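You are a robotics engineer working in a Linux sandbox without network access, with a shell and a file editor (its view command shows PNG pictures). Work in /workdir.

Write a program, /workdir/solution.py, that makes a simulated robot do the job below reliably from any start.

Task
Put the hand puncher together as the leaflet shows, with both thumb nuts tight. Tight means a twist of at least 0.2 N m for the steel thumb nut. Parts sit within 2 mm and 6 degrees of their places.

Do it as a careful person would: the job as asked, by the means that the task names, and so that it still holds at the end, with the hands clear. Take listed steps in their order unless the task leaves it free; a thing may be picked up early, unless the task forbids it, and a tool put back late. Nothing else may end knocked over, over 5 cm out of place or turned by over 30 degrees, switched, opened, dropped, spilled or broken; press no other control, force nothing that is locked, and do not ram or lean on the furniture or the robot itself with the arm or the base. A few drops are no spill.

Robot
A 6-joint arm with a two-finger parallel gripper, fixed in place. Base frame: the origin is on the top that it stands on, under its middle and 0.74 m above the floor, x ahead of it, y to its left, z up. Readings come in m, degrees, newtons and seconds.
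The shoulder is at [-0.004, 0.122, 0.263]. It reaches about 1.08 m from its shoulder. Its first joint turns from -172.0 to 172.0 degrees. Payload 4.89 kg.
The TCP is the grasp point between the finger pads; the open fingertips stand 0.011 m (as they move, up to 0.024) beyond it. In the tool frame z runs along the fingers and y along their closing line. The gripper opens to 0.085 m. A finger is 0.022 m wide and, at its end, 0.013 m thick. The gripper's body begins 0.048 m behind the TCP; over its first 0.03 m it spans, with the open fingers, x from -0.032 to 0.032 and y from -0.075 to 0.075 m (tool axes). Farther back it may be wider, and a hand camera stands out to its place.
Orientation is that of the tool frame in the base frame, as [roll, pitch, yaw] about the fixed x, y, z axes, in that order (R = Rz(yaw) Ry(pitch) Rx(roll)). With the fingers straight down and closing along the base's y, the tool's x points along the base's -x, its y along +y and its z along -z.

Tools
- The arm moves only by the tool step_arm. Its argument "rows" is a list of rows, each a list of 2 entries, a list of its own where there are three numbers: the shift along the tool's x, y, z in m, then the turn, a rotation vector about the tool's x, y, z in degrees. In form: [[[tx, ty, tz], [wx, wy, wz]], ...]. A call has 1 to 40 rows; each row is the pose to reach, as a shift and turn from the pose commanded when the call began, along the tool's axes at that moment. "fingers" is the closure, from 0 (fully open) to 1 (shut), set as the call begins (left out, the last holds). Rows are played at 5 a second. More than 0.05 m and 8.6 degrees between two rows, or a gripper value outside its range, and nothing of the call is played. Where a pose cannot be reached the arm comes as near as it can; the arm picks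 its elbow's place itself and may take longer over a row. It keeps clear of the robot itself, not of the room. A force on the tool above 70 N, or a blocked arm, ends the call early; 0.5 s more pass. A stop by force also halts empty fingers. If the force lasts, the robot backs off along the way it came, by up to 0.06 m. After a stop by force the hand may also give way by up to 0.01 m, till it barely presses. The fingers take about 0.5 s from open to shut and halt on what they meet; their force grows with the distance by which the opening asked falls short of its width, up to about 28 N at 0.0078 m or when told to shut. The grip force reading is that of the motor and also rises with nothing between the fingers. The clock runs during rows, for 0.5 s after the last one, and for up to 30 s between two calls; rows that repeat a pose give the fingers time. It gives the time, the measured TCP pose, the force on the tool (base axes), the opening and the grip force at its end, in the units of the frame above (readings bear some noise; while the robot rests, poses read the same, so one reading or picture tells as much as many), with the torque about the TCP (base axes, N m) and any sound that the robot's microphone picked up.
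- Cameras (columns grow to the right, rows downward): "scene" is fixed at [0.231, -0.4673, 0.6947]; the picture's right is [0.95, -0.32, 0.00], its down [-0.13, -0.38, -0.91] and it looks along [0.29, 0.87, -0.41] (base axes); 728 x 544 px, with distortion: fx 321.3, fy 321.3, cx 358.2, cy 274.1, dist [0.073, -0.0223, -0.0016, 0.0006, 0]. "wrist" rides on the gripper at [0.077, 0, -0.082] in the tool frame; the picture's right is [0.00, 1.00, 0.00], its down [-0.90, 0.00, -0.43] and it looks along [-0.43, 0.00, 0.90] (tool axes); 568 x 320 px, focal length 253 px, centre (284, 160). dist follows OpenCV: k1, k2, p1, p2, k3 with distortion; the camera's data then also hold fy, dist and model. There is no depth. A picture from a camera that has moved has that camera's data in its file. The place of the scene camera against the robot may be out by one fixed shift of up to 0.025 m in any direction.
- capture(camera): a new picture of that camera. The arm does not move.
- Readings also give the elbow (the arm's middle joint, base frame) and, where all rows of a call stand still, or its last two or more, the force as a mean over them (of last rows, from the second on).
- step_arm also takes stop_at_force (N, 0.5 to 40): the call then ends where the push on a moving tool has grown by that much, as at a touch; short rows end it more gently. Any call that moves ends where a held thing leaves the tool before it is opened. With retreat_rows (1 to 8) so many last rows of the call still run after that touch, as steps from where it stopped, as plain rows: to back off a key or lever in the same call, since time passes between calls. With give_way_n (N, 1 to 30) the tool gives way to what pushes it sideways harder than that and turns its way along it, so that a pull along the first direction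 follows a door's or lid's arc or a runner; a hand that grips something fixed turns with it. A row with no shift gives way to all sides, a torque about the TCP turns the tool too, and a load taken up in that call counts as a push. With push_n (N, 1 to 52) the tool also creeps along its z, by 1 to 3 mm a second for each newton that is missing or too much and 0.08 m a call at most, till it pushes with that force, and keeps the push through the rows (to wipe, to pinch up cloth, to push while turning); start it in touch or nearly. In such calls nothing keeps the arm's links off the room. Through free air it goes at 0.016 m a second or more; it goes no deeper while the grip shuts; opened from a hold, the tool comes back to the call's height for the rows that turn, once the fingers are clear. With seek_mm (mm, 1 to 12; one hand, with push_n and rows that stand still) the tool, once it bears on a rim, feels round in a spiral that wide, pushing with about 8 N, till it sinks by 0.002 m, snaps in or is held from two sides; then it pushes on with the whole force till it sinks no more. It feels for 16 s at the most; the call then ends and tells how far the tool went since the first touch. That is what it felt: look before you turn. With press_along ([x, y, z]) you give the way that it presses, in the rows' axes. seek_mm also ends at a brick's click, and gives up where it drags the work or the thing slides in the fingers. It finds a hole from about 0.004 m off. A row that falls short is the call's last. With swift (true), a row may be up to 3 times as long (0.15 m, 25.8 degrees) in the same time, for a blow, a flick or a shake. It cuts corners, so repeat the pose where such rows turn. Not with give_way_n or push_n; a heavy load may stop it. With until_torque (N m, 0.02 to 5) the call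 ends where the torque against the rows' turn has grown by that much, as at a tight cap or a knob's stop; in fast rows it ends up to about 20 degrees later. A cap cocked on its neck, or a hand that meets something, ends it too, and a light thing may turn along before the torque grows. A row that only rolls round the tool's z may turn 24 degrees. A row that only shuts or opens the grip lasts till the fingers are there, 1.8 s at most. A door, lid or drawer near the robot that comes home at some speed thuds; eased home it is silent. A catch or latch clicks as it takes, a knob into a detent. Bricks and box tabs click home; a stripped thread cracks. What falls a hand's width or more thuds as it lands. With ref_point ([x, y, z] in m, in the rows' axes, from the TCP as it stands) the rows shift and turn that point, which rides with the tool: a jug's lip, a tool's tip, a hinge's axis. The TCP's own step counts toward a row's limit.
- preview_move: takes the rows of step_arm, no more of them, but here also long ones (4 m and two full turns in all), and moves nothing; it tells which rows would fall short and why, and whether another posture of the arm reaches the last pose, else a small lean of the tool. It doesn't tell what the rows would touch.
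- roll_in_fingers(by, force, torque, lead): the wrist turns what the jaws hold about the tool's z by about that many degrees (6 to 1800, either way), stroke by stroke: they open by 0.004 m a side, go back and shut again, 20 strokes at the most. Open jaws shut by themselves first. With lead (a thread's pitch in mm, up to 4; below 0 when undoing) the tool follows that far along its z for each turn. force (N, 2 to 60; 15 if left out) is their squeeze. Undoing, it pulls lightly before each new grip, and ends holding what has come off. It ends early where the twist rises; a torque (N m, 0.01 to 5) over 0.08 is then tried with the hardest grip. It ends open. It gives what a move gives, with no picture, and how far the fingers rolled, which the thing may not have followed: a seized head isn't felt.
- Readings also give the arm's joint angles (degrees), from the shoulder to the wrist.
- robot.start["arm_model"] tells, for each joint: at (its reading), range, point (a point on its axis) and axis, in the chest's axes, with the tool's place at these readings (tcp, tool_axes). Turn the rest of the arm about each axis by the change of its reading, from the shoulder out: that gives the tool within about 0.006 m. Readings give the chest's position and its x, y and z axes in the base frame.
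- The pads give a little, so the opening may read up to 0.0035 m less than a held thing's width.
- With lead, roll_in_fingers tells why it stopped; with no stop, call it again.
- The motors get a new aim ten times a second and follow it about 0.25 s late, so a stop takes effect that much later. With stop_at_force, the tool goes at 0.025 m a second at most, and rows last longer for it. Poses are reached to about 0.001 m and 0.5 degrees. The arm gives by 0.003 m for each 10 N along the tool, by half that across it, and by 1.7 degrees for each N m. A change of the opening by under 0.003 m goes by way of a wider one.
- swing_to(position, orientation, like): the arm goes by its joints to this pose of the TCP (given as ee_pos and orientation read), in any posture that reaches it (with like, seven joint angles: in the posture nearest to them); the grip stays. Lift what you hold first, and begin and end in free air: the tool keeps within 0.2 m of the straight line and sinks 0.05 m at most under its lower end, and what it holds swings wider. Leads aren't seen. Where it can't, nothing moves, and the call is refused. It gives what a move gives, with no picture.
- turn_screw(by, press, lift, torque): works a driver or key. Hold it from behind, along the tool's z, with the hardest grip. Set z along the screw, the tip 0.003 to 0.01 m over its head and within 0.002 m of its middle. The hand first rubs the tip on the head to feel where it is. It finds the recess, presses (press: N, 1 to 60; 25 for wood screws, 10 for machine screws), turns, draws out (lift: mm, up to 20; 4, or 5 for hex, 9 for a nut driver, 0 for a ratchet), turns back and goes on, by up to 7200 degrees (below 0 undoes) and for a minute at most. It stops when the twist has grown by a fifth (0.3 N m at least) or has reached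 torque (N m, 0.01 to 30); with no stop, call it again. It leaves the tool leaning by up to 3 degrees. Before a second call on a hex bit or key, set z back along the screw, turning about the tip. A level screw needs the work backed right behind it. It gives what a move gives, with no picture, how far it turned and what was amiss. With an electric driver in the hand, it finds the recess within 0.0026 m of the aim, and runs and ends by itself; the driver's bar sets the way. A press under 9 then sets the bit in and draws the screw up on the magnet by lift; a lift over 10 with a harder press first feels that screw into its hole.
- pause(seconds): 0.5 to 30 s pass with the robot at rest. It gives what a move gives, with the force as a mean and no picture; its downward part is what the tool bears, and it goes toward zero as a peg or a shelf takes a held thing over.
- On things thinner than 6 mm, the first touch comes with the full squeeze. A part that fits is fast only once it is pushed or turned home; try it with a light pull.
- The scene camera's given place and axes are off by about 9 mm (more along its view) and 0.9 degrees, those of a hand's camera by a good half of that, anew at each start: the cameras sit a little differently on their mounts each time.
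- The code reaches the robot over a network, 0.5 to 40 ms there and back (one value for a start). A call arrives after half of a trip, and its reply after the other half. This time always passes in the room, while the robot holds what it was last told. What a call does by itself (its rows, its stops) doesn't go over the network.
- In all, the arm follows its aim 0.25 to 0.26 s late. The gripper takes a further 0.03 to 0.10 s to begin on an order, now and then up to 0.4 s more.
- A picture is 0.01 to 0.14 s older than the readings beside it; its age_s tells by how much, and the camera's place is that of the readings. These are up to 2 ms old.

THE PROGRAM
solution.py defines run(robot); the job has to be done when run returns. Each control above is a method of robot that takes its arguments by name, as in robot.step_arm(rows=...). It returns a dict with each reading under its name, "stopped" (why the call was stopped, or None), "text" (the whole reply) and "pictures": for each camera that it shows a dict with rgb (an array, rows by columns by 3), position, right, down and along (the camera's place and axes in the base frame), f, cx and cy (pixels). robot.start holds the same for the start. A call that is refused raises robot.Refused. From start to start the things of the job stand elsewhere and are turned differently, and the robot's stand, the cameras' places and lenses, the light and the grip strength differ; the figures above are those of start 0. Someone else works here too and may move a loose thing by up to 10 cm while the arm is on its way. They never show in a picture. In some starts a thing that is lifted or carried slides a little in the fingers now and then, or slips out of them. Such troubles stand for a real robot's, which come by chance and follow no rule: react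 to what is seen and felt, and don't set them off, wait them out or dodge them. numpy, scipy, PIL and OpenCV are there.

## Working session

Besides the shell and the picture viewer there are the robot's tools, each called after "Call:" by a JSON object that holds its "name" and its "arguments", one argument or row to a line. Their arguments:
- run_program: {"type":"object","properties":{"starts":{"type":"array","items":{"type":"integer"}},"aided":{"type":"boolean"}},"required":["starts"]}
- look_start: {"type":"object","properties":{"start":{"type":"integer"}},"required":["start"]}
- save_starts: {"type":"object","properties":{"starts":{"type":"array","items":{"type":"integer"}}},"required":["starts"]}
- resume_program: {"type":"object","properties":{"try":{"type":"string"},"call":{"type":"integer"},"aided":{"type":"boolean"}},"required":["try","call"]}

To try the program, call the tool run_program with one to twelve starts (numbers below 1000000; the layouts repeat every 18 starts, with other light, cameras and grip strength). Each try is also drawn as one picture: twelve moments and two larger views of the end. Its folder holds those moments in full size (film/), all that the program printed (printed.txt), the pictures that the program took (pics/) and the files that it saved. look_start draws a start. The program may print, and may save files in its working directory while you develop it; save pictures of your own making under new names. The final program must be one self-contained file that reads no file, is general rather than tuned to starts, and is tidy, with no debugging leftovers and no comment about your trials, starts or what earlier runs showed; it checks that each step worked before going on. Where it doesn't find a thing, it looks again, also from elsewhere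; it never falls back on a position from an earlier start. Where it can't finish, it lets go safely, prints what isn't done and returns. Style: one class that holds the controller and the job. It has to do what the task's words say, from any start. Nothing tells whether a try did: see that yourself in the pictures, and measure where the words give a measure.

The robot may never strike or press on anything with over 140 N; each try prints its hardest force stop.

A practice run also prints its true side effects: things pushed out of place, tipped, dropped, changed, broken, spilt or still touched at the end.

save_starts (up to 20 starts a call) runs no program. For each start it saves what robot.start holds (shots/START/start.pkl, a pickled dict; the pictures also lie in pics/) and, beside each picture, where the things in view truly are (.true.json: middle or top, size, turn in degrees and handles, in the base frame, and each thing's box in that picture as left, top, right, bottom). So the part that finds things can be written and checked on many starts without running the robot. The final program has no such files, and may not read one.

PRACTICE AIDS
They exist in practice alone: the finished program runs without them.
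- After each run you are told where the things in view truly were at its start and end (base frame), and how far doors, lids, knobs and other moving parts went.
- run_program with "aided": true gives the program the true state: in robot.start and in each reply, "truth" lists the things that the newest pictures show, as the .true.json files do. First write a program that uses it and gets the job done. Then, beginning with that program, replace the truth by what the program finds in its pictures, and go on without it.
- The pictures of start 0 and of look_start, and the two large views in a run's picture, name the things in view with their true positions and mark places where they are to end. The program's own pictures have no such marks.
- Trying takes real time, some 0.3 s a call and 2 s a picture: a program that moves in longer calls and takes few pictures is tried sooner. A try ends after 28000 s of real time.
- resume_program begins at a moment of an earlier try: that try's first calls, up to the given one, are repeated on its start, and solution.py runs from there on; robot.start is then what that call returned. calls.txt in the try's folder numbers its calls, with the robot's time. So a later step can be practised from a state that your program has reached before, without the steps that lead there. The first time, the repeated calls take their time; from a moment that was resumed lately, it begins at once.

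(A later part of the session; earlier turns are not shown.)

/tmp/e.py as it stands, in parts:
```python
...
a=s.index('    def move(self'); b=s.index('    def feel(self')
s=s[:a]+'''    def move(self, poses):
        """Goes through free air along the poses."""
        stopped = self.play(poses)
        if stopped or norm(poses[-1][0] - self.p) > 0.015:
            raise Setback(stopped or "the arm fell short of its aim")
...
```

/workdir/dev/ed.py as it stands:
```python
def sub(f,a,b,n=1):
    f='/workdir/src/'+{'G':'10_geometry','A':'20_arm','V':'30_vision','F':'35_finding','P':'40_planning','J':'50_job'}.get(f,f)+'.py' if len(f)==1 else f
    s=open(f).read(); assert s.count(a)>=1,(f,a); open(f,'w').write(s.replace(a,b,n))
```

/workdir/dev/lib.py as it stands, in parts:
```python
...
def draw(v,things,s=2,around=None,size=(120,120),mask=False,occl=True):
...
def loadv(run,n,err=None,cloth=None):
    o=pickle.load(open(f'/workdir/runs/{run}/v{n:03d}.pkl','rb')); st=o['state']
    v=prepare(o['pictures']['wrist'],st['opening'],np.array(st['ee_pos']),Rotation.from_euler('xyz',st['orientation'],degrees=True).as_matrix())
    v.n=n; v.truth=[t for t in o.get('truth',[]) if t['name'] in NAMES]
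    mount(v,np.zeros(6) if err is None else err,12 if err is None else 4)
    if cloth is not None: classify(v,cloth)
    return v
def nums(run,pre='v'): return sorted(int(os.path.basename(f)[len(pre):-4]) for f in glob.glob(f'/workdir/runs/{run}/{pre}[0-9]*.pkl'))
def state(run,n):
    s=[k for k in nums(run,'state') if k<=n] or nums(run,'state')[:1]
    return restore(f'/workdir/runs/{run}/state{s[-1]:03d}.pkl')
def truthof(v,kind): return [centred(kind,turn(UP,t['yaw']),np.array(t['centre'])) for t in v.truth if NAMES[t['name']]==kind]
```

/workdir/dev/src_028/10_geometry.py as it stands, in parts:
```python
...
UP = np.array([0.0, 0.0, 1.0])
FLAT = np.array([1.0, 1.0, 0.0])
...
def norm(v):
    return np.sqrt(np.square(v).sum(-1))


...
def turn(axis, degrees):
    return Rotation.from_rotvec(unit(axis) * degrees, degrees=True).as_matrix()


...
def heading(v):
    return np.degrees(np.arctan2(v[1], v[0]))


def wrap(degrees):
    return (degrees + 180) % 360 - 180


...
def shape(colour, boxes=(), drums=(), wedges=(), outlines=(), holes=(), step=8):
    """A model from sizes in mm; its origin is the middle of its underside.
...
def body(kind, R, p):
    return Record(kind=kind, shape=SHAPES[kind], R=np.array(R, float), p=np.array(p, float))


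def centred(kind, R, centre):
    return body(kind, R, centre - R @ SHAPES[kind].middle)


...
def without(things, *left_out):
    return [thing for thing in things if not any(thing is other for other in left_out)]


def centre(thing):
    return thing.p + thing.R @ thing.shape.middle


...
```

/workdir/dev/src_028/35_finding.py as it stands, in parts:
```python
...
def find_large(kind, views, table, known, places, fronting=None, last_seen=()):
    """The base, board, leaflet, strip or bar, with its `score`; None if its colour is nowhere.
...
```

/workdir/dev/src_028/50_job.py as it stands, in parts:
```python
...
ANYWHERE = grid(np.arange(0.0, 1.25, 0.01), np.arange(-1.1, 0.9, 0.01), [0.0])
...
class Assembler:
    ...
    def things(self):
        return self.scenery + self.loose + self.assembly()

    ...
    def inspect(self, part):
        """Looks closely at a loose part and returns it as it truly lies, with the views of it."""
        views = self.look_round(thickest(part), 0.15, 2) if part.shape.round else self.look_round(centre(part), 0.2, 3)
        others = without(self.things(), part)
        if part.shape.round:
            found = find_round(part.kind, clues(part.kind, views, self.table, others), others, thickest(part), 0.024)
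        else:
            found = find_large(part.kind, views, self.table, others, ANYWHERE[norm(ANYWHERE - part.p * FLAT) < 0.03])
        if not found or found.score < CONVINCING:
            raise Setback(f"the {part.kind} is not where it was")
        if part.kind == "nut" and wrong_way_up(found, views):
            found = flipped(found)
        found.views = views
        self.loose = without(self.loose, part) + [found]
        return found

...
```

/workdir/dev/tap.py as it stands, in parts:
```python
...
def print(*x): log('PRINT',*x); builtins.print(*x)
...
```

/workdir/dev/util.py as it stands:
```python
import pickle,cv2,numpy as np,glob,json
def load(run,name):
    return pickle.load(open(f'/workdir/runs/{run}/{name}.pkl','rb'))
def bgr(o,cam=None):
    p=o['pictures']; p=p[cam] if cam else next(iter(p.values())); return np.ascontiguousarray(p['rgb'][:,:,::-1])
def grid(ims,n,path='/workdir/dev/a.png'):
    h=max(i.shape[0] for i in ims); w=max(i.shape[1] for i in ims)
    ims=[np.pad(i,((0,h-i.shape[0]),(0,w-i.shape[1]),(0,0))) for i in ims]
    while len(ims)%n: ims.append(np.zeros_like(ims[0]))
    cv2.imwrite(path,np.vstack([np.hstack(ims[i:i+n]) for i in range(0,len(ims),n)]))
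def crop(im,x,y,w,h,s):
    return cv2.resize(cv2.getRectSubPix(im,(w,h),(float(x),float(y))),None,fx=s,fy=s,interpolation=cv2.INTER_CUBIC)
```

```bash
cd /workdir && cat src/30_vision.py src/35_finding.py
```

```text
# ---------------------------------------------------------------- pictures

def edge_tensor(image):
    gx, gy = (np.atleast_3d(cv2.Scharr(image, cv2.CV_32F, *order, scale=1 / 32)) for order in ((1, 0), (0, 1)))
    return np.dstack([(gx * gx).sum(2), (gx * gy).sum(2), (gy * gy).sum(2)])


def prepare(shot, opening, tool_p, tool_R):
    """A wrist picture with its edges, the camera's data and the state of the hand."""
    logs = np.log(cv2.GaussianBlur(shot["rgb"].astype(np.float32), (0, 0), 0.6) + 20)
    axes = Rotation.from_matrix(np.column_stack([shot["right"], shot["down"], shot["along"]])).as_matrix()
    return Record(rgb=shot["rgb"], tensor=edge_tensor(logs), given_p=np.array(shot["position"], float), given_R=axes,
                  f=shot["f"], middle=np.array([shot["cx"], shot["cy"]]) - 0.5, opening=opening, tool_p=tool_p, tool_R=tool_R)


def mount(view, error, margin=4):
    """Corrects the camera's place by its mounting error (shift, turn) and masks the fingers."""
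    view.p = view.given_p + view.given_R @ error[:3]
    view.R = view.given_R @ Rotation.from_rotvec(error[3:]).as_matrix()
    if margin:
        taken = np.zeros(view.rgb.shape[:2], np.uint8)
        for box in finger_boxes(view.opening):
            box[4] = max(box[4], -0.072)
            corners = project(view, box_corners(box) @ view.tool_R.T + view.tool_p)
            cv2.fillConvexPoly(taken, cv2.convexHull(np.int32(np.round(corners))), 1)
        view.free = 1 - cv2.dilate(taken, np.ones((2 * margin + 1,) * 2, np.uint8))
        view.free[:2] = view.free[-2:] = view.free[:, :2] = view.free[:, -2:] = 0


def project(view, points):
    local = (points - view.p) @ view.R
    return local[..., :2] / np.maximum(local[..., 2:], 1e-3) * view.f + view.middle


def sample(image, pixels, how=cv2.INTER_LINEAR):
    pixels = np.asarray(pixels, np.float32)
    count = pixels.size // 2
    rows = np.zeros((count // 256 + 1, 256, 2), np.float32)
    rows.reshape(-1, 2)[:count] = pixels.reshape(-1, 2).clip(-1e4, 1e4)
    values = cv2.remap(image, rows, None, how).reshape(-1, *image.shape[2:])
    return values[:count].reshape(pixels.shape[:-1] + image.shape[2:])


def in_sight(view, points, things=()):
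    free = sample(view.free, project(view, points), cv2.INTER_NEAREST) > 0
    return free & ~hidden(points, view.p, things)


def seen_edges(view, thing, others):
    """The visible edge points of a thing with their pixels and the edges' normals in the picture."""
    points, tangents = edges(thing, view.p)
    keep = in_sight(view, points, [thing]) & ~hidden(points, view.p, others, -0.5 * MM)
    points, tangents = points[keep], tangents[keep]
    pixels = project(view, points)
    way = unit(project(view, points + 1e-4 * tangents) - pixels)
    return points, pixels, np.column_stack([-way[:, 1], way[:, 0]])


def contrast(view, pixels, normals, how=cv2.INTER_LINEAR):
    """The colour gradient along the normals, less the one across them."""
    J = sample(view.tensor, pixels, how)
    nx, ny = normals[..., 0], normals[..., 1]
    through = J[..., 0] * nx * nx + 2 * J[..., 1] * nx * ny + J[..., 2] * ny * ny
    return np.sqrt(np.maximum(3 * through - 2 * (J[..., 0] + J[..., 2]), 0))


def strength(contrasts):
    return contrasts ** 2 / (contrasts ** 2 + 0.04 ** 2)


def match_edges(view, thing, others, reach):
    """For each visible edge point: the picture's edge nearby, as an offset in pixels with a weight,
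    and the pixels by which the point moves across the edge for each metre in space."""
    points, pixels, normals = seen_edges(view, thing, others)
    steps = spread(-2 * reach - 1, 2 * reach + 1, 0.5)
    profile = contrast(view, pixels[:, None] + normals[:, None] * steps[:, None], normals[:, None], cv2.INTER_CUBIC)
    before, here, after = profile[:, :-2], profile[:, 1:-1], profile[:, 2:]
    worth = (here > before) * (here >= after) * np.sqrt(here) * strength(here) * np.exp(-0.5 * (steps[1:-1] / reach) ** 2)
    best = np.arange(len(points)), worth.argmax(1)
    before, here, after = before[best], here[best], after[best]
    shift = np.clip(0.5 * (after - before) / np.maximum(2 * here - before - after, 1e-9), -0.5, 0.5)
    offsets = steps[1:-1][best[1]] + shift * (steps[1] - steps[0])
    local = (points - view.p) @ view.R
    rates = np.column_stack([normals, -(normals * local[:, :2]).sum(1) / local[:, 2]]) * view.f / local[:, 2:]
    weights = (worth[best] > 0) * strength(here) / (1 + (2 * offsets / reach) ** 2)
    return points, offsets, weights, rates @ view.R.T


def moved(thing, shift, spin):
    return centred(thing.kind, Rotation.from_rotvec(spin).as_matrix() @ thing.R, centre(thing) + shift)


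def stiffness(shift, spin, axes=np.eye(3)):
    """Weights that tie a fit to its first guess, from the doubts (mm, degrees) along the given axes."""
    out = np.zeros((6, 6))
    out[:3, :3] = axes @ np.diag((np.ones(3) * shift * MM) ** -2.0) @ axes.T
    out[3:, 3:] = axes @ np.diag(np.radians(np.ones(3) * spin) ** -2.0) @ axes.T
    return out


RESTING = stiffness([20, 20, 0.03], [0.03, 0.03, 20])
LOOSE = stiffness(6, 10)


def departure(thing, guess):
    return np.r_[centre(thing) - centre(guess), np.radians(turn_vector(thing.R @ guess.R.T))]


def fit(thing, views, others, ties, reaches=(4, 3, 2, 1.5, 1.2, 1, 1), riders=()):
    """Moves a model, and any that ride on it, until their edges lie on those in the pictures."""
    guess = thing
    for reach in reaches:
        normal, pull = ties.copy(), -ties @ departure(thing, guess)
        group = members(thing, riders)
        for view, member in product(views, group):
            points, offsets, weights, rates = match_edges(view, member, others + without(group, member), reach)
            jacobian = np.hstack([rates, np.cross(points - centre(thing), rates)])
            normal += jacobian.T * weights @ jacobian
            pull += jacobian.T * weights @ offsets
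        step = np.linalg.solve(normal, pull)
        thing = moved(thing, step[:3], step[3:])
    return thing


def support(group, views, others, unseen=0.0):
    """From 0 to 1: the share of the things' visible edges that the pictures show; near `unseen` if few are visible."""
    shown, count = 10 * unseen, 10
    for view, member in product(views, group):
        _, pixels, normals = seen_edges(view, member, others + without(group, member))
        near = pixels[:, None] + normals[:, None] * np.array([[-0.5], [0], [0.5]])
        shown += strength(contrast(view, near, normals[:, None]).max(1)).sum()
        count += len(pixels)
    return shown / count


def calibrate(base, views, error, reaches):
    """Fits the base and the camera's mounting error together, to views from all round."""
    guess, ties = base, block_diag(RESTING, stiffness([4, 4, 10], 1))
    for reach in reaches:
        normal, pull = ties.copy(), -ties @ np.r_[departure(base, guess), error]
        for view in views:
            mount(view, error, margin=0)
            points, offsets, weights, rates = match_edges(view, base, [], reach)
            jacobian = np.hstack([rates, np.cross(points - centre(base), rates),
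                                  -rates @ view.R, -np.cross(points - view.p, rates) @ view.R])
            normal += jacobian.T * weights @ jacobian
            pull += jacobian.T * weights @ offsets
        step = np.linalg.solve(normal, pull)
        base, error = moved(base, step[:3], step[3:6]), error + step[6:]
    return base, error


# ---------------------------------------------------------------- finding things by colour

CONVINCING, CERTAIN = 0.4, 0.52
RANDOM = np.random.default_rng(0)


def ramp(x, zero, one):
    return np.clip((x - zero) / (one - zero), 0, 1)


def tones(view):
    """Warmth, magenta and lightness of each pixel, in hundredths of a natural logarithm."""
    red, green, blue = np.moveaxis(100 * np.log(cv2.GaussianBlur(view.rgb.astype(np.float32), (0, 0), 1.0) + 8), 2, 0)
    return np.dstack([red - blue, (red + blue) / 2 - green, green])


def cloth_tone(views):
    """The tones of the table cloth: the largest dark surface in views from high up."""
    pixels = np.vstack([tones(view)[view.free > 0][::7] for view in views])
    rough = np.median(pixels[pixels[:, 2] < np.percentile(pixels[:, 2], 35)], 0)
    return np.median(pixels[(abs(pixels - rough) < [6, 4, 40]).all(1)], 0)


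def classify(view, cloth):
    """Notes how well each pixel agrees with each material."""
    warm, magenta, light = np.moveaxis(tones(view) - np.float32(cloth), 2, 0)
    overexposed = ramp(cv2.blur(view.rgb, (3, 3)).min(2).astype(np.float32), 205, 228)
    warm *= 1 - overexposed
    bare = ramp(abs(warm), 14, 8) * ramp(magenta, -5, -2.5) * ramp(light, 55, 35) * ramp(light, -70, -50)
    plain = ramp(warm, -16, -8) * ramp(warm, 28, 18) * (1 - bare)
    brass = np.maximum(ramp(magenta, -19, -26) * ramp(warm, 25, 45), ramp(warm, 80, 100) * ramp(magenta, 0, -10))
    view.colour = {"cloth": bare,
                   "red": ramp(magenta, 8, 18) * ramp(warm, 30, 60),
                   "wood": ramp(warm, 18, 28) * ramp(magenta, 0, -5) * (1 - brass),
                   "brass": np.maximum(brass, 0.6 * ramp(light, 110, 135) * ramp(warm, 45, 30)),
                   "blue": ramp(warm, -4, -14) * ramp(warm, -75, -60) * ramp(magenta, -2, -5) * ramp(light, 95, 75),
                   "white": plain * ramp(light, 60, 85),
                   "steel": plain * (0.4 + 0.6 * ramp(light, -35, -5)),
                   "black": plain * (0.4 + 0.6 * ramp(light, 25, -5))}


def outline(view, points):
    """The pixels inside the convex outline of some points."""
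    mask = np.zeros(view.free.shape, np.uint8)
    ahead = points[(points - view.p) @ view.R[:, 2] > 0.015]
    if len(ahead) > 2:
        cv2.fillConvexPoly(mask, cv2.convexHull(np.int32(np.round(8 * project(view, ahead)))), 1, shift=3)
    return mask


def silhouette(view, thing, first=0):
    return np.max([outline(view, hull @ thing.R.T + thing.p) for hull in thing.shape.hulls[first:]], axis=0)


def grown(mask, pixels):
    return cv2.dilate(mask, cv2.getStructuringElement(cv2.MORPH_ELLIPSE, (2 * int(round(pixels)) + 1,) * 2))


def bridged(mask, pixels):
    return 1 - grown(1 - grown(mask, pixels), pixels)


def map_table(views, parts=()):
    """The cells of the table top that are bare cloth once the parts are gone, their rim and their convex hull."""
    xs, ys = np.arange(-0.1, 1.4, 0.005), np.arange(-1.2, 1.0, 0.005)
    cells = grid(xs, ys, [0.0]).reshape(len(xs), len(ys), 3)
    seen = [sample(cv2.blur(view.colour["cloth"], (3, 3)) * view.free, project(view, cells)) > 0.8 for view in views]
    patches = ndimage.label(ndimage.binary_opening(np.any(seen, axis=0), iterations=2))[0]
    bare = patches == 1 + np.bincount(patches.ravel())[1:].argmax()
    hull = ConvexHull(cells[bare][:, :2]).equations
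    for part in parts:
        bare |= (distance(cells + centre(part)[2] * UP, part) < 0.02) & within(hull, cells)
    rim = bare & ~ndimage.binary_erosion(bare)
    return Record(cells=cells[bare], rim=cells[rim], to_rim=KDTree(cells[rim]).query, hull=hull)


def within(hull, points):
    return np.all([points[..., :2] @ side[:2] + side[2] < 0 for side in hull], axis=0)


def marks(view, flats):
    """Three masks: the faces of some flat things, their own edges, and patches where other edges betray something."""
    faces = np.max([silhouette(view, flat) for flat in flats], axis=0)
    own, scale = np.zeros_like(faces), view.f / min(norm(centre(flat) - view.p) for flat in flats)
    for flat in flats:
        for pixel in np.int32(np.round(seen_edges(view, flat, without(flats, flat))[1])):
            cv2.circle(own, pixel.tolist(), int(0.004 * scale + 1), 1, -1)
    own = bridged(own, 0.007 * scale)
    strange = faces * (1 - own) * (view.tensor[..., 0] + view.tensor[..., 2] > 0.075 ** 2)
    faces = grown(faces, 2)
    return faces, own * faces, bridged(strange, 0.007 * scale)


def clues(kind, views, table, known):
    """For each view: how well its pixels suit the kind, and which of them may show it at all.

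    Known things of a like colour are left out; but on the strip and the bar, a nut or pin shows by its edges.
    The drawings on the leaflet count as paper.
    """
    colour, plain = SHAPES[kind].colour, {"white", "steel", "black"}
    flats = [thing for thing in known if thing.kind in ("strip", "bar") and kind in ("nut", "pin")]
    out = []
    for view in views:
        usable, suits = view.free * (outline(view, table.rim) if table else 1), view.colour[colour]
        for thing in without(known, *flats):
            alike = thing.shape.colour == colour or {thing.shape.colour, colour} <= plain
            if thing.kind == "leaflet" or alike:
                usable = usable * (1 - grown(silhouette(view, thing), 5 if thing.kind == "leaflet" else 2))
            elif thing.kind == "base" and colour in plain:
                usable = usable * (1 - grown(silhouette(view, thing, first=1), 2))
        if kind == "leaflet":
            suits = bridged(np.uint8(suits > 0.5), 10)
        if flats:
            faces, own, patches = marks(view, flats)
            usable, suits = usable * (1 - own), np.where(faces, patches * ramp(suits, 0.4, 0.8), suits)
        out.append(Record(view=view, usable=np.float32(usable), suits=np.float32(suits * usable)))
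    return out


def colour_shares(thing, clue_list):
    """The share of a thing's colour within its outline, and in a ring round it."""
    totals = np.zeros((2, 2))
    for clue in clue_list:
        view = clue.view
        inner = silhouette(view, thing)
        ring = grown(inner, max(2, 0.003 * view.f / norm(view.p - centre(thing)))) - inner
        for row, mask in enumerate((inner, ring)):
            totals[row] += clue.suits[mask > 0].sum(), clue.usable[mask > 0].sum()
    return totals[:, 0] / (totals[:, 1] + [40, 20])


def agreement(thing, clue_list, others):
    """From 0 to 1: how well the colours and edges in the pictures bear out a thing's pose."""
    inner, ring = colour_shares(thing, clue_list)
    return 0.5 * (inner - ring) + 0.5 * support([thing], [clue.view for clue in clue_list], others)


@lru_cache(maxsize=None)
def stencil(kind):
    """Points in and round the broad face of a large thing, weighted +1 inside and against that outside."""
    model = body(kind, np.eye(3), np.zeros(3))
    count = np.arange(233)
    shares = np.column_stack([(count + 0.5) / 233, (count * 144 + 0.5) % 233 / 233])
    if kind == "leaflet":
        corner, end, _, top = np.array(LEAFLET_FACE) * MM
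        points = corner + (shares * 1.2 - 0.1) @ [end - corner, top - corner]
    else:
        span = model.shape.size[:2] + 2 * min(0.3 * model.shape.size[1], 0.03)
        points = np.column_stack([(shares - 0.5) * span, np.full(233, 0.007)])
    inside = distance(points, model) < 0.5 * MM
    return points, np.where(inside, 1 / inside.sum(), -0.7 / (~inside).sum())


def search_large(kind, clue_list, places, tilting, fronting):
    """The pose that best covers the kind's colour, by a random search that narrows round the best tries."""
    points, weights = stencil(kind)
    maps = [cv2.blur(clue.suits - 0.4 * clue.usable, (3, 3)) for clue in clue_list]

    def votes(spots):
        return sum(sample(image, project(clue.view, spots)) for clue, image in zip(clue_list, maps))

    def axes(poses):
        return Rotation.from_euler("xyz", poses[:, 3:], degrees=True).as_matrix()

    to_places = KDTree(places).query
    likely = places[votes(places + points[weights > 0].mean(0) * UP + 0.005 * UP * tilting) > 0]
    if not len(likely):
        return None
    poses = np.zeros((4000, 6))
    poses[:, :3] = likely[RANDOM.integers(len(likely), size=len(poses))] + 0.007 * UP * tilting
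    poses[:, 5] = RANDOM.uniform(0, 360, len(poses))
    length = SHAPES[kind].size[0]
    doubt = np.array([0.08 * length, 0.08 * length, 0.006 * tilting, 5 * tilting, 3 * tilting, 8])
    for scale, keep in ((1, 60), (0.7, 20), (0.5, 10), (0.35, 6), (0.25, 4), (0.15, 1)):
        worth = votes(points @ axes(poses).transpose(0, 2, 1) + poses[:, None, :3]) @ weights
        worth -= 10 * (to_places(poses[:, :3])[0] > 0.025)
        if fronting:
            worth -= 10 * ((unit(poses[:, :3] - fronting.p) * axes(poses)[:, :, 1]).sum(1) < 0.7)
        best = poses[np.argsort(-worth)[:keep]]
        poses = np.vstack([best, np.repeat(best, 900 // keep, 0) + scale * doubt * RANDOM.normal(size=(900 // keep * keep, 6))])
    return body(kind, axes(best)[0], best[0, :3])


def best_of(things, count):
    return sorted(things, key=lambda thing: -thing.score)[:count]


def find_large(kind, views, table, known, places, fronting=None, last_seen=()):
    """The base, board, leaflet, strip or bar, with its `score`; None if its colour is nowhere.

    It is sought at the given places and where it was last seen, with its front toward the thing `fronting`.
    """
    clue_list = clues(kind, views, table, known)
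    tilting = kind in ("strip", "bar")
    rough = search_large(kind, clue_list, places, tilting, fronting)
    if not rough:
        return None

    def tried(guess, ties, price):
        thing = fit(guess, views, known, ties, (12, 9, 6, 4, 3, 2, 1.5, 1, 1)[2 * tilting:])
        thing.score, thing.terms = agreement(thing, clue_list, known) - price, (ties, price)
        return thing

    found = [tried(thing, RESTING, 0) for thing in last_seen if thing.kind == kind]
    for yaw in (0,) if fronting else (0, 180):
        guess = centred(kind, rough.R @ turn(UP, yaw), centre(rough))
        level = turn(UP, heading(guess.R[:, 0]))
        floors = {ground(point, known) for point in np.linspace(guess.p - 0.01 * guess.R[:, 1], guess.p + 0.01 * guess.R[:, 1], 3)}
        found += [tried(body(kind, level, guess.p * FLAT + floor * UP), RESTING, 0) for floor in (floors if tilting else [0])]
        if tilting:
            found.append(tried(guess, stiffness(6, [3, 8, 8], guess.R), 0.02))
    for thing in best_of(found, 2) if tilting and best_of(found, 1)[0].score < 0.75 else []:
        found += [tried(moved(thing, 0.008 * thing.R @ along(way), np.zeros(3)), *thing.terms) for way in range(0, 360, 90)]
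    return best_of(found, 1)[0]


def bulk(kind):
    """The middle and the radius of a round part's thickest drum."""
    _, _, radius, z0, z1 = SHAPES[kind].drums[0]
    return (z0 + z1) / 2 * UP, radius


def thickest(part):
    return part.p + part.R @ bulk(part.kind)[0]


def blob_votes(kind, clue_list, spots):
    """How much the pictures look like a lone patch of the part's colour and size at each spot."""
    total, weight = 0, 0.6
    for clue in clue_list:
        view = clue.view
        radius = bulk(kind)[1] * view.f / norm(view.p - spots.mean(0)).clip(0.08, max(view.p[2] * 1.15, 0.1))
        both = np.dstack([clue.suits, clue.usable])
        inner, outer = (cv2.GaussianBlur(both, (0, 0), k * radius) for k in (0.55, 1.5))
        patch = inner[..., 0] / (inner[..., 1] + 0.05) - outer[..., 0] / (outer[..., 1] + 0.05)
        votes = sample(np.dstack([patch * inner[..., 1], inner[..., 1]]), project(view, spots))
        total, weight = total + votes[:, 0], weight + votes[:, 1]
    return total / weight


def stances(kind, floors, uneven, height):
    """The ways in which a round part may stand, lie or (a pin) hang in a hole, as (axes, height of its bulk, ties, price)."""
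    middle, radius = bulk(kind)
    around = range(0, 180 if kind in REVERSIBLE else 360, 30)
    for floor in floors:
        yield np.eye(3), floor + middle[2], RESTING, 0
        if kind not in REVERSIBLE:
            yield turn([1, 0, 0], 180), floor + SHAPES[kind].size[2] - middle[2], RESTING, 0.01
        if kind == "pin" and floor > 0.03:
            yield np.eye(3), floor + middle[2] - 0.03, stiffness([20, 20, 1], [0.03, 0.03, 20]), 0
    for floor in floors:
        for way in around:
            yield turn(along(way), 90), floor + radius, stiffness([20, 20, 0.5], [3, 3, 20]), 0.02
    if uneven:
        for slant, way in [(0, 0)] + [(slant, way) for slant in (25, 50, 70) for way in range(0, 360, 30)]:
            yield turn(along(way), slant), height, LOOSE, 0.03


def at_rest(part, things):
    """Whether a round part neither floats nor is sunk in something."""
    points = skin(part)
    gap = min([points[:, 2].min()] + [distance(points, thing).min() for thing in things])
    return gap < 0.005 and all(distance(thickest(part), thing) > 0.003 for thing in things)


def find_round(kind, clue_list, known, near, reach, enough=1.0):
    """The best-fitting pose of a round part within reach of a point, with its `score`."""
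    middle, radius = bulk(kind)
    spots = near * FLAT + grid(spread(-reach, reach, MM), spread(-reach, reach, MM), np.arange(6, 70, 2) * MM)
    votes = blob_votes(kind, clue_list, spots)
    peak = spots[votes.argmax()]
    floors = sorted({ground(peak + offset, known) for offset in [np.zeros(3), *circle(0, 0, 0, radius * 0.4, 4)[0]]})
    uneven = len({ground(peak + offset, known) for offset in [np.zeros(3), *circle(0, 0, 0, radius + 0.004, 12)[0]]}) > 1
    views = [clue.view for clue in clue_list]

    def tried(R, spot, ties, price):
        thing = fit(body(kind, R, spot - R @ middle), views, known, ties, (3, 2, 1.5, 1, 1))
        thing.score = agreement(thing, clue_list, known) - price - 0.2 * (not at_rest(thing, known))
        thing.terms, thing.views = (ties, price), views
        return thing

    found = []
    for R, height, ties, price in stances(kind, floors, uneven, peak[2]):
        spot = spots[np.argmax(votes - 1e3 * abs(spots[:, 2] - height))] * FLAT + height * UP
        found.append(tried(R, spot, ties, price))
        if found[-1].score > enough:
            return found[-1]
    for count in (4, 2, 1, 1):
        for thing, way in product(best_of(found, count), range(20 * count, 20 * count + 360, 60)):
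            found.append(tried(thing.R, thickest(thing) + 0.003 * along(way), *thing.terms))
            if thing.terms[0] is LOOSE:
                found.append(tried(turn(thing.R @ along(way), 14) @ thing.R, thickest(thing), *thing.terms))
    return best_of(found, 1)[0]


def wrong_way_up(nut, views):
    """Whether a nut's upper face shows the ring of its collar where the model has it plain, or the other way round."""
    plain = nut.R[2, 2] > 0
    ring = circle(0, 0, 14 * MM if plain else MM, 7.5 * MM, 24)[0] @ nut.R.T + nut.p
    edginess = np.median([sample(view.tensor, project(view, ring))[:, ::2].sum(1) for view in views])
    return abs(nut.R[2, 2]) > 0.7 and (edginess > 0.055 ** 2) == plain


def find_small(wanted, views, table, known):
    """The loose round parts in the views, at most as many of each kind as wanted."""
    low, high = table.rim.min(0), table.rim.max(0)
    spots = grid(np.arange(low[0], high[0], 0.005), np.arange(low[1], high[1], 0.005), [0.0])
    spots = spots[within(table.hull, spots) & (norm(spots) > 0.25)]
    spots = (spots + np.arange(8, 70, 7)[:, None, None] * MM * UP).reshape(-1, 3)
    candidates = []
    for kind, count in wanted.items():
        clue_list = clues(kind, views, table, known)
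        votes = blob_votes(kind, clue_list, spots)
        for _ in range(count + 7):
            peak = spots[votes.argmax()]
            if votes.max() < 0.12:
                break
            votes[norm((spots - peak) * FLAT) < 0.02] = 0
            seeing = sorted((clue for clue in clue_list if sample(clue.usable, project(clue.view, peak[None]))[0] > 0.5),
                            key=lambda clue: norm(clue.view.p - peak))
            if seeing:
                candidates.append(find_round(kind, seeing[:4], known, peak, 0.008, enough=0.7))
    found = []
    for thing in best_of(candidates, len(candidates)):
        if thing.score > CONVINCING and sum(other.kind == thing.kind for other in found) < wanted[thing.kind]:
            unexplained = colour_shares(thing, clues(thing.kind, thing.views, table, known + found))[0]
            if unexplained > 0.3:
                found.append(thing)
    return found
```

```bash
cd /workdir && grep -v "route" runs/028_start111/log.txt | cut -c1-260 | head -70
```

```text
#8 12s overview !!base t0/0 d[-8.1 -9.6 -0.1] y0.4, !!board 0.66 t0/0 d[-8.5 -10.0 -0.5] y-0.5, leaflet 0.82 t0 at [ 871.65 -351.14  132.5 ] cpu1
#16 30s calibrate_camera [ 8.12  2.52 -7.05] [-0.47  0.02  0.29] base t0/0 d[-0.5 -0.3 -0.1] y0.3 cpu0
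#30 48s survey board 0.76 t0/0 d[-0.0 -0.6 -0.5] y0.0, leaflet 0.83 t0/0 d[0.6 -3.5 -0.5] y0.4, strip 0.91 t3/0 d[-0.3 0.1 0.4] y-0.1, bar 0.86 t0/0 d[-0.2 -1.3 0.0] y0.1, spring 0.89 t0/0 d[0.1 -0.1 -0.0], spring 0.82 t0/0 d[-0.2 -0.2 -0.0], pin 0.78 t0/0 d[0
#34 73s inspect die 0.77 t0/0 d[0.1 -0.6 -0.5] r0.93 cpu1
#34 73s choose_grasp direct True lean 0 slant 0 open 36 cost 0.03 cpu0
#42 87s see_held [-1.27  0.12  1.74] [ 0.02  2.24 -0.  ] model: die t0/0 d[0.4 -0.1 -0.5] open 21.7 cpu0
#42 87s pick support 0.73 open 21.7 cpu0
#46 100s see_held [-0.49  0.04  0.2 ] [ 0.01  1.31 -0.  ] model: die t0/0 d[0.1 0.3 0.2] open 21.7 cpu0
#46 100s locate_base support 0.91 base t0/0 d[-0.5 -0.1 -0.1] y0.3 cpu0
#49 108s lower_into True [ 0.27  0.1  -0.37] cpu0
#56 116s locate_base support 0.91 base t0/0 d[-0.8 -0.3 -0.1] y0.4 cpu0
#56 116s seated ok | support 0.86 colour 0.80 die t1/0 d[-0.4 -0.5 -1.0] off [-0.28 -0.24 -0.84] cpu0
#60 123s inspect die 0.71 t0/0 d[-0.6 0.0 -0.5] r1.11 cpu1
#60 123s choose_grasp direct False lean 42 slant 42 open 36 cost 1.92 cpu1
#66 138s PRINT Setback: the die is not between the fingers.
#75 153s overview base t0/0 d[-0.5 -0.3 -0.1] y0.5, board 0.76 t0/0 d[-0.2 -0.9 -0.5] y0.0, leaflet 0.81 t0/0 d[0.6 -3.2 -0.5] y0.5 cpu1
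#79 161s locate_base support 0.93 base t0/0 d[-0.5 -0.1 -0.1] y0.2 cpu0
#79 161s seated None | support 0.55 colour 0.00 !!die t0/0 d[-65.5 -21.2 -4.6] off [-1.    0.18 -4.47] cpu0
#83 166s locate_base support 0.89 base t0/0 d[-0.6 -0.2 -0.1] y0.3 cpu0
#83 166s seated ok | support 0.88 colour 0.79 die t1/0 d[-0.0 -0.2 -1.3] off [-0.11  0.12 -1.16] cpu0
#111 202s survey board 0.79 t0/0 d[-0.2 -0.3 -0.5] y-0.0, leaflet 0.80 t0/0 d[0.9 -3.3 -0.5] y0.6, strip 0.92 t0/0 d[-0.2 0.0 -0.5] y-0.1, bar 0.83 t0/0 d[-0.5 -1.0 0.0] y0.0, spring 0.90 t0/0 d[0.0 0.1 0.0], spring 0.87 t0/0 d[-0.4 0.2 0.0], nut 0.75 t0/0 d[-
#117 246s inspect die 0.80 t0/0 d[-0.8 -0.3 -0.5] r1.18 cpu1
#117 246s choose_grasp None cpu1
#123 255s inspect !!strip 0.70 t0/0 d[-0.3 -19.2 -0.5] y179.9 r0.93 cpu1
#131 276s see_held [-1.09  0.05  0.01] [ 0.   -0.75  0.06] model: !!strip t0/0 d[-0.4 -19.4 -0.5] y179.9 open 22.0 cpu0
#131 276s pick support 0.57 open 22.0 cpu0
#139 314s set_down at [ 560.49 -165.27    0.57] tilt 0 low 0.2 cpu0
#144 324s PRINT Setback: the die is not where it was.
#153 338s overview base t0/0 d[-0.4 -0.4 -0.1] y0.4, board 0.78 t0/0 d[0.0 -0.8 -0.5] y0.1, leaflet 0.84 t0/0 d[0.3 -3.2 -0.5] y0.4 cpu1
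#157 347s locate_base support 0.93 base t0/0 d[-0.4 -0.2 -0.1] y0.3 cpu0
#157 347s seated None | support 0.54 colour 0.00 !!die t0/0 d[-65.4 -21.3 -4.3] off [-0.94  0.21 -4.24] cpu0
#161 352s locate_base support 0.88 base t0/0 d[-0.6 -0.1 -0.1] y0.4 cpu0
#161 352s seated ok | support 0.89 colour 0.78 die t1/0 d[0.1 -0.4 -0.7] off [ 0.1  -0.18 -0.64] cpu0
#204 410s survey board 0.82 t0/0 d[-0.2 -0.5 -0.5] y-0.0, leaflet 0.83 t0/0 d[1.1 -3.5 -0.5] y0.5, strip 0.90 t0/0 d[-0.2 -0.4 -0.5] y0.0, bar 0.86 t0/0 d[-0.5 -1.1 0.0] y0.1, spring 0.90 t0/0 d[-0.1 0.1 0.0], spring 0.90 t0/0 d[-0.4 0.0 0.0], pin 0.79 t0/0 d[
#208 444s inspect die 0.81 t0/0 d[-0.6 -1.1 -0.5] r1.18 cpu1
#208 444s choose_grasp None cpu1
#214 456s inspect strip 0.92 t0/0 d[-0.5 -0.2 -0.5] y0.1 r0.60 cpu1
#222 478s see_held [ 0.23  0.04 -0.54] [-0.09 -0.08 -0.03] model: strip t0/0 d[0.1 -0.3 -0.4] y0.2 open 22.1 cpu0
#222 478s pick support 0.83 open 22.1 cpu0
#231 523s set_down at [ 535.29 -124.45    0.07] tilt 0 low -0.2 cpu0
#237 538s inspect die 0.83 t0/0 d[-0.6 -0.8 -0.5] r1.08 cpu1
#237 538s choose_grasp direct False lean 30 slant 30 open 36 cost 1.27 cpu1
#243 548s see_held [ 0.34  0.04 -1.48] [ 0.01  2.43 -0.01] model: die t0/0 d[-0.3 -0.7 -0.4] open 22.1 cpu0
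#243 548s pick support 0.73 open 22.1 cpu0
#248 565s set_down at [605.57  60.06   0.09] tilt 0 low 0.9 cpu1
#253 574s inspect die 0.79 t0/0 d[-0.3 0.1 -0.5] r0.61 cpu1
#253 574s choose_grasp direct True lean 0 slant 0 open 36 cost 0.31 cpu2
#259 585s see_held [ 0.32 -0.1  -1.17] [-0.01 -1.28 -0.  ] model: die t0/0 d[-0.7 0.2 -0.5] open 22.0 cpu0
#259 585s pick support 0.73 open 22.0 cpu0
#262 594s see_held [-1.44 -0.02  1.45] [-0.01  1.15  0.  ] model: die t0/0 d[0.0 -0.1 -0.3] open 22.0 cpu0
#262 594s locate_base support 0.90 base t0/0 d[-0.3 -0.1 -0.1] y0.2 cpu0
#265 601s lower_into True [ 0.1  -0.05 -0.1 ] cpu0
#272 609s locate_base support 0.94 base t0/0 d[-0.4 -0.0 -0.1] y0.3 cpu0
#272 609s seated ok | support 0.87 colour 0.74 die t0/0 d[-0.5 -0.9 0.5] off [-0.06 -0.49  0.54] cpu0
#279 622s inspect strip 0.90 t0/0 d[-0.0 0.2 -0.5] y0.1 r0.55 cpu1
#279 622s choose_grasp direct True lean 0 slant 0 open 36 cost 0.31 cpu0
#287 636s see_held [-0.05 -0.12 -1.98] [-0.01 -1.5  -0.3 ] model: strip t0/0 d[-0.4 -0.1 -0.3] y-0.2 open 22.0 cpu0
#287 636s pick support 0.81 open 22.0 cpu0
#290 644s see_held [ 0.14 -0.01  1.27] [ 0.02  0.52 -0.1 ] model: strip t0/0 d[0.0 0.4 0.7] y-0.7 open 22.0 cpu0
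#290 644s locate_base support 0.98 base t0/0 d[-0.4 -0.5 -0.1] y0.2 cpu0
#294 658s lower_into True [-0.02 -0.18  0.25] cpu0
#301 667s locate_base support 0.94 base t0/0 d[-0.5 -0.3 -0.1] y0.4 cpu0
#301 667s seated ok | support 0.95 colour 0.82 strip t0/0 d[-0.6 0.3 0.1] y0.3 off [ 0.07 -0.63  0.58] cpu0
#307 677s inspect bar 0.83 t0/0 d[-0.4 -0.4 0.0] y0.1 r0.97 cpu1
#307 677s choose_grasp direct True lean 0 slant 0 open 72 cost 0.24 cpu0
#315 692s see_held [-0.11 -0.35 -0.3 ] [-0.04  0.37 -0.19] model: bar t0/0 d[-0.4 0.3 0.0] y-0.0 open 57.9 cpu0
#315 692s pick support 0.79 open 57.9 cpu0
#319 705s see_held [-0.37 -0.08  0.05] [-0.03  0.58 -0.1 ] model: bar t0/0 d[-0.8 0.1 0.0] y-0.3 open 57.9 cpu0
#319 705s locate_base support 0.99 base t0/0 d[-0.5 -0.4 -0.1] y0.3 cpu0
#322 716s lower_into True [0.07 0.49 0.13] cpu0
```

```bash
cd /workdir && cut -c1-200 runs/028_start104/log.txt | grep -B6 -A1 "no longer"; cat dev/lib.py dev/t16.py
```

```text
#77 167s inspect die 0.85 t0/0 d[0.3 0.5 -0.5] r0.76 cpu1
#77 167s choose_grasp direct True lean 0 slant 0 open 36 cost 0.12 cpu1
#85 181s see_held [ 1.31  0.09 -2.16] [ 0.03 -1.94  0.  ] model: die t0/0 d[0.1 0.0 -0.5] open 21.8 cpu0
#85 181s pick support 0.71 open 21.8 cpu0
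#85 181s     route 5 33 54 46 51 51 32 28 31 55 71
#86 185s     step_arm  stopped in row 18: the held thing left the tool; the commanded pose is  [-0.2  0.6  0. ]
#86 185s PRINT Setback: the die is no longer in the fingers.
#95 198s overview base t0/0 d[1.1 -0.1 -0.1] y0.0, board 0.73 t0/0 d[0.9 -0.1 -0.5] y0.2, leaflet 0.82 t0/0 d[1.1 -2.0 -0.5] y-0.5 cpu1
--
#177 360s inspect strip 0.88 t4/4 d[-0.4 0.3 0.3] y-0.1 r1.08 cpu1
#177 360s choose_grasp direct False lean 32 slant 36 open 36 cost 2.07 cpu2
#185 375s see_held [ 0.32  0.21 -1.94] [-0.15 -0.47  0.22] model: strip t4/4 d[-0.4 0.8 0.3] y0.0 open 21.9 cpu0
#185 375s pick support 0.84 open 21.9 cpu0
#185 375s     route 5 38 62 60 57 56 55 55 56 59 62 66 70 61 33
#187 385s     step_arm  stopped in row 4: the held thing left the tool; the commanded pose is   [ 0.1 -1.5 -0.3]
#187 385s PRINT Setback: the strip is no longer in the fingers.
#196 399s overview base t0/0 d[0.7 -0.7 -0.1] y0.0, board 0.74 t0/0 d[0.5 -0.9 -0.5] y0.2, leaflet 0.83 t0/0 d[0.4 -4.2 -0.5] y-1.2 cpu1
--
#323 785s inspect nut 0.73 t18/19 d[2.0 0.3 0.8] r0.92 cpu2
#323 785s choose_grasp direct False lean 9 slant 9 open 41 cost 1.11 cpu5
#331 804s see_held [-1.05 -0.12  1.23] [-0.02  1.05  0.  ] model: nut t17/20 d[0.4 0.0 1.0] open 26.7 cpu0
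#331 804s pick support 0.77 open 26.7 cpu0
#331 804s     route 4 19 19 20 36 50 53 51 40 16 11
#332 808s     step_arm  stopped in row 19: the held thing left the tool; the commanded pose is  [-0.5 -0.7 -0.3]
#332 808s PRINT Setback: the nut is no longer in the fingers.
#341 822s overview base t0/0 d[0.6 0.5 -0.1] y0.3, board 0.78 t0/0 d[0.7 -0.4 -0.4] y0.1, leaflet 0.82 t0/0 d[0.9 -2.2 -0.5] y-0.4 cpu1
--
#491 1304s seated ok | support 0.85 colour 0.84 spring t1/0 d[0.5 0.6 -1.1] off [-1.23 -0.23 -1.08] cpu0
#496 1319s inspect spring 0.89 t0/0 d[0.1 -0.2 0.0] r1.08 cpu1
#496 1319s choose_grasp direct False lean 36 slant 36 open 33 cost 1.49 cpu1
#504 1332s see_held [ 0.5  -0.06 -0.27] [-0.02 -0.02 -0.01] model: spring t0/0 d[-0.6 0.3 -1.0] open 18.4 cpu0
#504 1332s pick support 0.66 open 18.4 cpu0
#504 1332s     route 2 12 20 22 22 21 21 29 51 52 52 42 19 12
#505 1341s PRINT Setback: the spring is no longer in the fingers.
#514 1355s overview base t0/0 d[1.4 0.5 -0.1] y-0.3, board 0.77 t0/0 d[1.1 -0.4 -0.4] y0.1, leaflet 0.81 t0/0 d[1.3 -2.2 -0.5] y-0.5 cpu1
import glob,pickle,sys,os
sys.path.insert(0,'/workdir/dev')
from util import *
exec(compile(''.join(open(f).read() for f in sorted(glob.glob('/workdir/src/*.py'))),'/workdir/dev/all.py','exec'))
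open('/workdir/dev/all.py','w').write(''.join(open(f).read() for f in sorted(glob.glob('/workdir/src/*.py'))))
from util import grid as tile
exec('def grid(*axes):\n    return np.stack(np.meshgrid(*axes, indexing="ij"), -1).reshape(-1, len(axes))')
np.set_printoptions(precision=3, suppress=True, linewidth=170)
STARTS=[0,1,2,3,4,5,7,9,10,11,14,16]
NAMES={'hand punch base':'base','stop strip':'strip','guide bar':'bar','punch die':'die','rubber spring':'spring','punch pin':'pin','steel thumb nut':'nut','punch parts board':'board','leaflet':'leaflet'}
def dataset(s,run='007'):
    V={};T={}
    for f in sorted(glob.glob(f'/workdir/runs/{run}_start{s}/*.pkl')):
        n=os.path.basename(f)[:-4]; o=pickle.load(open(f,'rb'))
        for t in o.get('truth',[]):
            if t['name'] in NAMES: T[(t['name'],tuple(np.round(t['centre'],2)))]=t
        if 'wrist' in o['pictures']:
            st=o['state']; v=prepare(o['pictures']['wrist'],st['opening'],np.array(st['ee_pos']),Rotation.from_euler('xyz',st['orientation'],degrees=True).as_matrix()); v.name=n; mount(v,np.zeros(6),12); V[n]=v
    B=[]
    for t in T.values():
        k=NAMES[t['name']]
        if k in SHAPES: b=centred(k,turn(UP,t['yaw']),np.array(t['centre'])); b.tilt=t['tilt']; b.t=t; B.append(b)
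    return V,B
def draw(v,things,s=2,around=None,size=(120,120),mask=False,occl=True):
    im=cv2.resize(np.ascontiguousarray(v.rgb[:,:,::-1]),None,fx=s,fy=s,interpolation=cv2.INTER_CUBIC)
    if mask:
        c,_=cv2.findContours(cv2.resize(v.free,None,fx=s,fy=s,interpolation=0),cv2.RETR_LIST,cv2.CHAIN_APPROX_NONE); cv2.drawContours(im,c,-1,(255,255,0),1)
    for t in things:
        for a in seen_edges(v,t,[o for o in things if o is not t] if occl else [])[1]: cv2.circle(im,tuple((((a+.5)*s-.5)*16).astype(int)),14,(0,255,0),-1,cv2.LINE_AA,4)
    if around is not None:
        u=(project(v,around)+.5)*s; im=cv2.getRectSubPix(im,(int(size[0]*s),int(size[1]*s)),(float(round(u[0]))+.5,float(round(u[1]))+.5))
    return im
class Fake:
    Refused=KeyError
    start=dict(ee_pos=[.6,0,.15],orientation=[180,0,180],opening=.085,stopped=None)
def restore(path):
    a=Assembler(Fake()); d=pickle.load(open(path,'rb')); vars(a).update(d)
    a.board=[t for t in a.scenery if t.kind=='board'][0]
    for t in a.loose+a.scenery+a.slots+[a.base]: t.shape=SHAPES[t.kind]
    return a
def blame(pose,opening,things,held=None):
    return ' '.join('%s %.1f'%(n,1000*c) for n,c in [('table',clearance(pose,opening,[],held))]+[(t.kind,clearance(pose,opening,[t],held,-1)) for t in things] if c<.004)
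def loadv(run,n,err=None,cloth=None):
    o=pickle.load(open(f'/workdir/runs/{run}/v{n:03d}.pkl','rb')); st=o['state']
    v=prepare(o['pictures']['wrist'],st['opening'],np.array(st['ee_pos']),Rotation.from_euler('xyz',st['orientation'],degrees=True).as_matrix())
    v.n=n; v.truth=[t for t in o.get('truth',[]) if t['name'] in NAMES]
    mount(v,np.zeros(6) if err is None else err,12 if err is None else 4)
    if cloth is not None: classify(v,cloth)
    return v
def nums(run,pre='v'): return sorted(int(os.path.basename(f)[len(pre):-4]) for f in glob.glob(f'/workdir/runs/{run}/{pre}[0-9]*.pkl'))
def state(run,n):
    s=[k for k in nums(run,'state') if k<=n] or nums(run,'state')[:1]
    return restore(f'/workdir/runs/{run}/state{s[-1]:03d}.pkl')
def truthof(v,kind): return [centred(kind,turn(UP,t['yaw']),np.array(t['centre'])) for t in v.truth if NAMES[t['name']]==kind]
# replay inspect of round parts
from lib import *
import re,time
kinds=sys.argv[1].split(',')
for run in sys.argv[2:]:
    N=nums(run)
    for l in open(f'/workdir/runs/{run}/log.txt'):
        m=re.match(r'#(\d+) \d+s inspect (!!)?(\w+) (.*) cpu',l)
        if not m or m[3] not in kinds: continue
        n=int(m[1]); a=state(run,n); V=[loadv(run,k,a.mount_error,a.cloth) for k in N if k<=n][-2:] if 0 else [loadv(run,k,a.mount_error,a.cloth) for k in [k for k in N if k<=n][-2:]]
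        kind=m[3]; T=[t for t in V[-1].truth if NAMES[t['name']]==kind]
        t=min(T,key=lambda t:norm(np.array(t['centre'])-V[-1].p-V[-1].R[:,2]*.15))
        c=np.array(t['centre']); others=a.scenery+[a.base]+[centred(NAMES[u['name']],turn(UP,u['yaw']),np.array(u['centre'])) for u in V[-1].truth if u is not t and NAMES[u['name']] not in('base','board','leaflet')]
        t0=time.time(); f=find_round(kind,clues(kind,V,a.table,others),others,c,0.025 if kind=='pin' and t['tilt']>5 else .015)
        print(run[-7:],n,m[4],'-> %.2f t%.0f'%(f.score,tilt(f)),(centre(f)-c).round(4)*1000,'%.0fs'%(time.time()-t0))
```

```bash
cd /workdir/dev && cat > t52.py <<'E'
from lib import *
run='028_start111'; n=123
N=nums(run); a=state(run,117); V=[loadv(run,k,a.mount_error,a.cloth) for k in [k for k in N if k<=n][-3:]]
part=[t for t in a.loose if t.kind=='strip'][0]
others=without(a.things(),part)
T=truthof(V[-1],'strip')[0]
for ls in ([],[],[],[],[part]):
    f=find_large('strip',V,a.table,others,ANYWHERE[norm(ANYWHERE-part.p*FLAT)<0.03],last_seen=ls)
    print(f.score,(centre(f)-centre(T))*1000,wrap(heading(f.R[:,0])-heading(T.R[:,0])))
tile([draw(v,[f],s=1) for v in V],2) if 0 else cv2.imwrite('a.png',np.vstack([draw(v,[f],s=1) for v in V]))
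E
PYTHONPATH=. python3 t52.py
```

```text
Traceback (most recent call last):
  File "/workdir/dev/t52.py", line 1, in <module>
    from lib import *
  File "/workdir/dev/lib.py", line 3, in <module>
    from util import *
  File "/workdir/dev/util.py", line 1, in <module>
    import pickle,cv2,numpy as np,glob,json
ModuleNotFoundError: No module named 'cv2'
```

```bash
cd /workdir/dev && echo $PYTHONPATH; python3 t52.py
```

```text
0.8996189586819534 [-0.307 -0.116 -0.501] -0.0660884328099769
0.8995943464081928 [-0.307 -0.116 -0.501] -0.06617484785380157
0.6970490098816005 [ -0.33  -19.207  -0.501] 179.92738815774032
0.8995943525751666 [-0.307 -0.116 -0.501] -0.06608670554933838
0.90031640192675 [-0.31  -0.116 -0.495] -0.0654417371812599
```

```bash
cd /workdir/dev && cat ed.py && cat > /tmp/e.py <<'E'
from ed import sub
sub('F','''        guess = centred(kind, rough.R @ turn(UP, yaw), centre(rough))
        level''','''        R = rough.R @ turn(UP, yaw)
        guess = body(kind, R, rough.p + (rough.R - R) @ rough.shape.hulls[0].mean(0))
        level''')
sub('J','''            found = find_large(part.kind, views, self.table, others, ANYWHERE[norm(ANYWHERE - part.p * FLAT) < 0.03])''',
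'''            places = ANYWHERE[norm(ANYWHERE - part.p * FLAT) < 0.03]
            found = find_large(part.kind, views, self.table, others, places, last_seen=[part])''')
E
PYTHONPATH=. python3 /tmp/e.py && sed -i 's/for ls in (\[\],\[\],\[\],\[\],\[part\])/for ls in [[]]*14+[[part]]/' t52.py && python3 t52.py
```

```text
def sub(f,a,b,n=1):
    f='/workdir/src/'+{'G':'10_geometry','A':'20_arm','V':'30_vision','F':'35_finding','P':'40_planning','J':'50_job'}.get(f,f)+'.py' if len(f)==1 else f
    s=open(f).read(); assert s.count(a)>=1,(f,a); open(f,'w').write(s.replace(a,b,n))
0.8996189586819534 [-0.307 -0.116 -0.501] -0.0660884328099769
0.8995943464081928 [-0.307 -0.116 -0.501] -0.06617484785380157
0.8996189567201447 [-0.307 -0.116 -0.501] -0.0661151444472523
0.8995943525751666 [-0.307 -0.116 -0.501] -0.06608670554933838
0.8995944626834649 [-0.308 -0.116 -0.501] -0.0661188415895424
0.8995944355688296 [-0.308 -0.116 -0.501] -0.06615022240970347
0.8995944600349148 [-0.308 -0.116 -0.501] -0.06615667314758866
0.8995944606283655 [-0.308 -0.116 -0.501] -0.06614731467243473
0.8996189704132966 [-0.307 -0.116 -0.501] -0.06604659586901107
0.8996189538644617 [-0.307 -0.116 -0.501] -0.06615598785285215
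0.8996189697810739 [-0.308 -0.116 -0.501] -0.0660535764703809
0.8996189526570305 [-0.307 -0.116 -0.501] -0.06617232420197183
0.8996189524401437 [-0.307 -0.116 -0.501] -0.06617668527556475
0.8996189619876085 [-0.307 -0.116 -0.501] -0.0660448042346502
0.90031640192675 [-0.31  -0.116 -0.495] -0.0654417371812599
```

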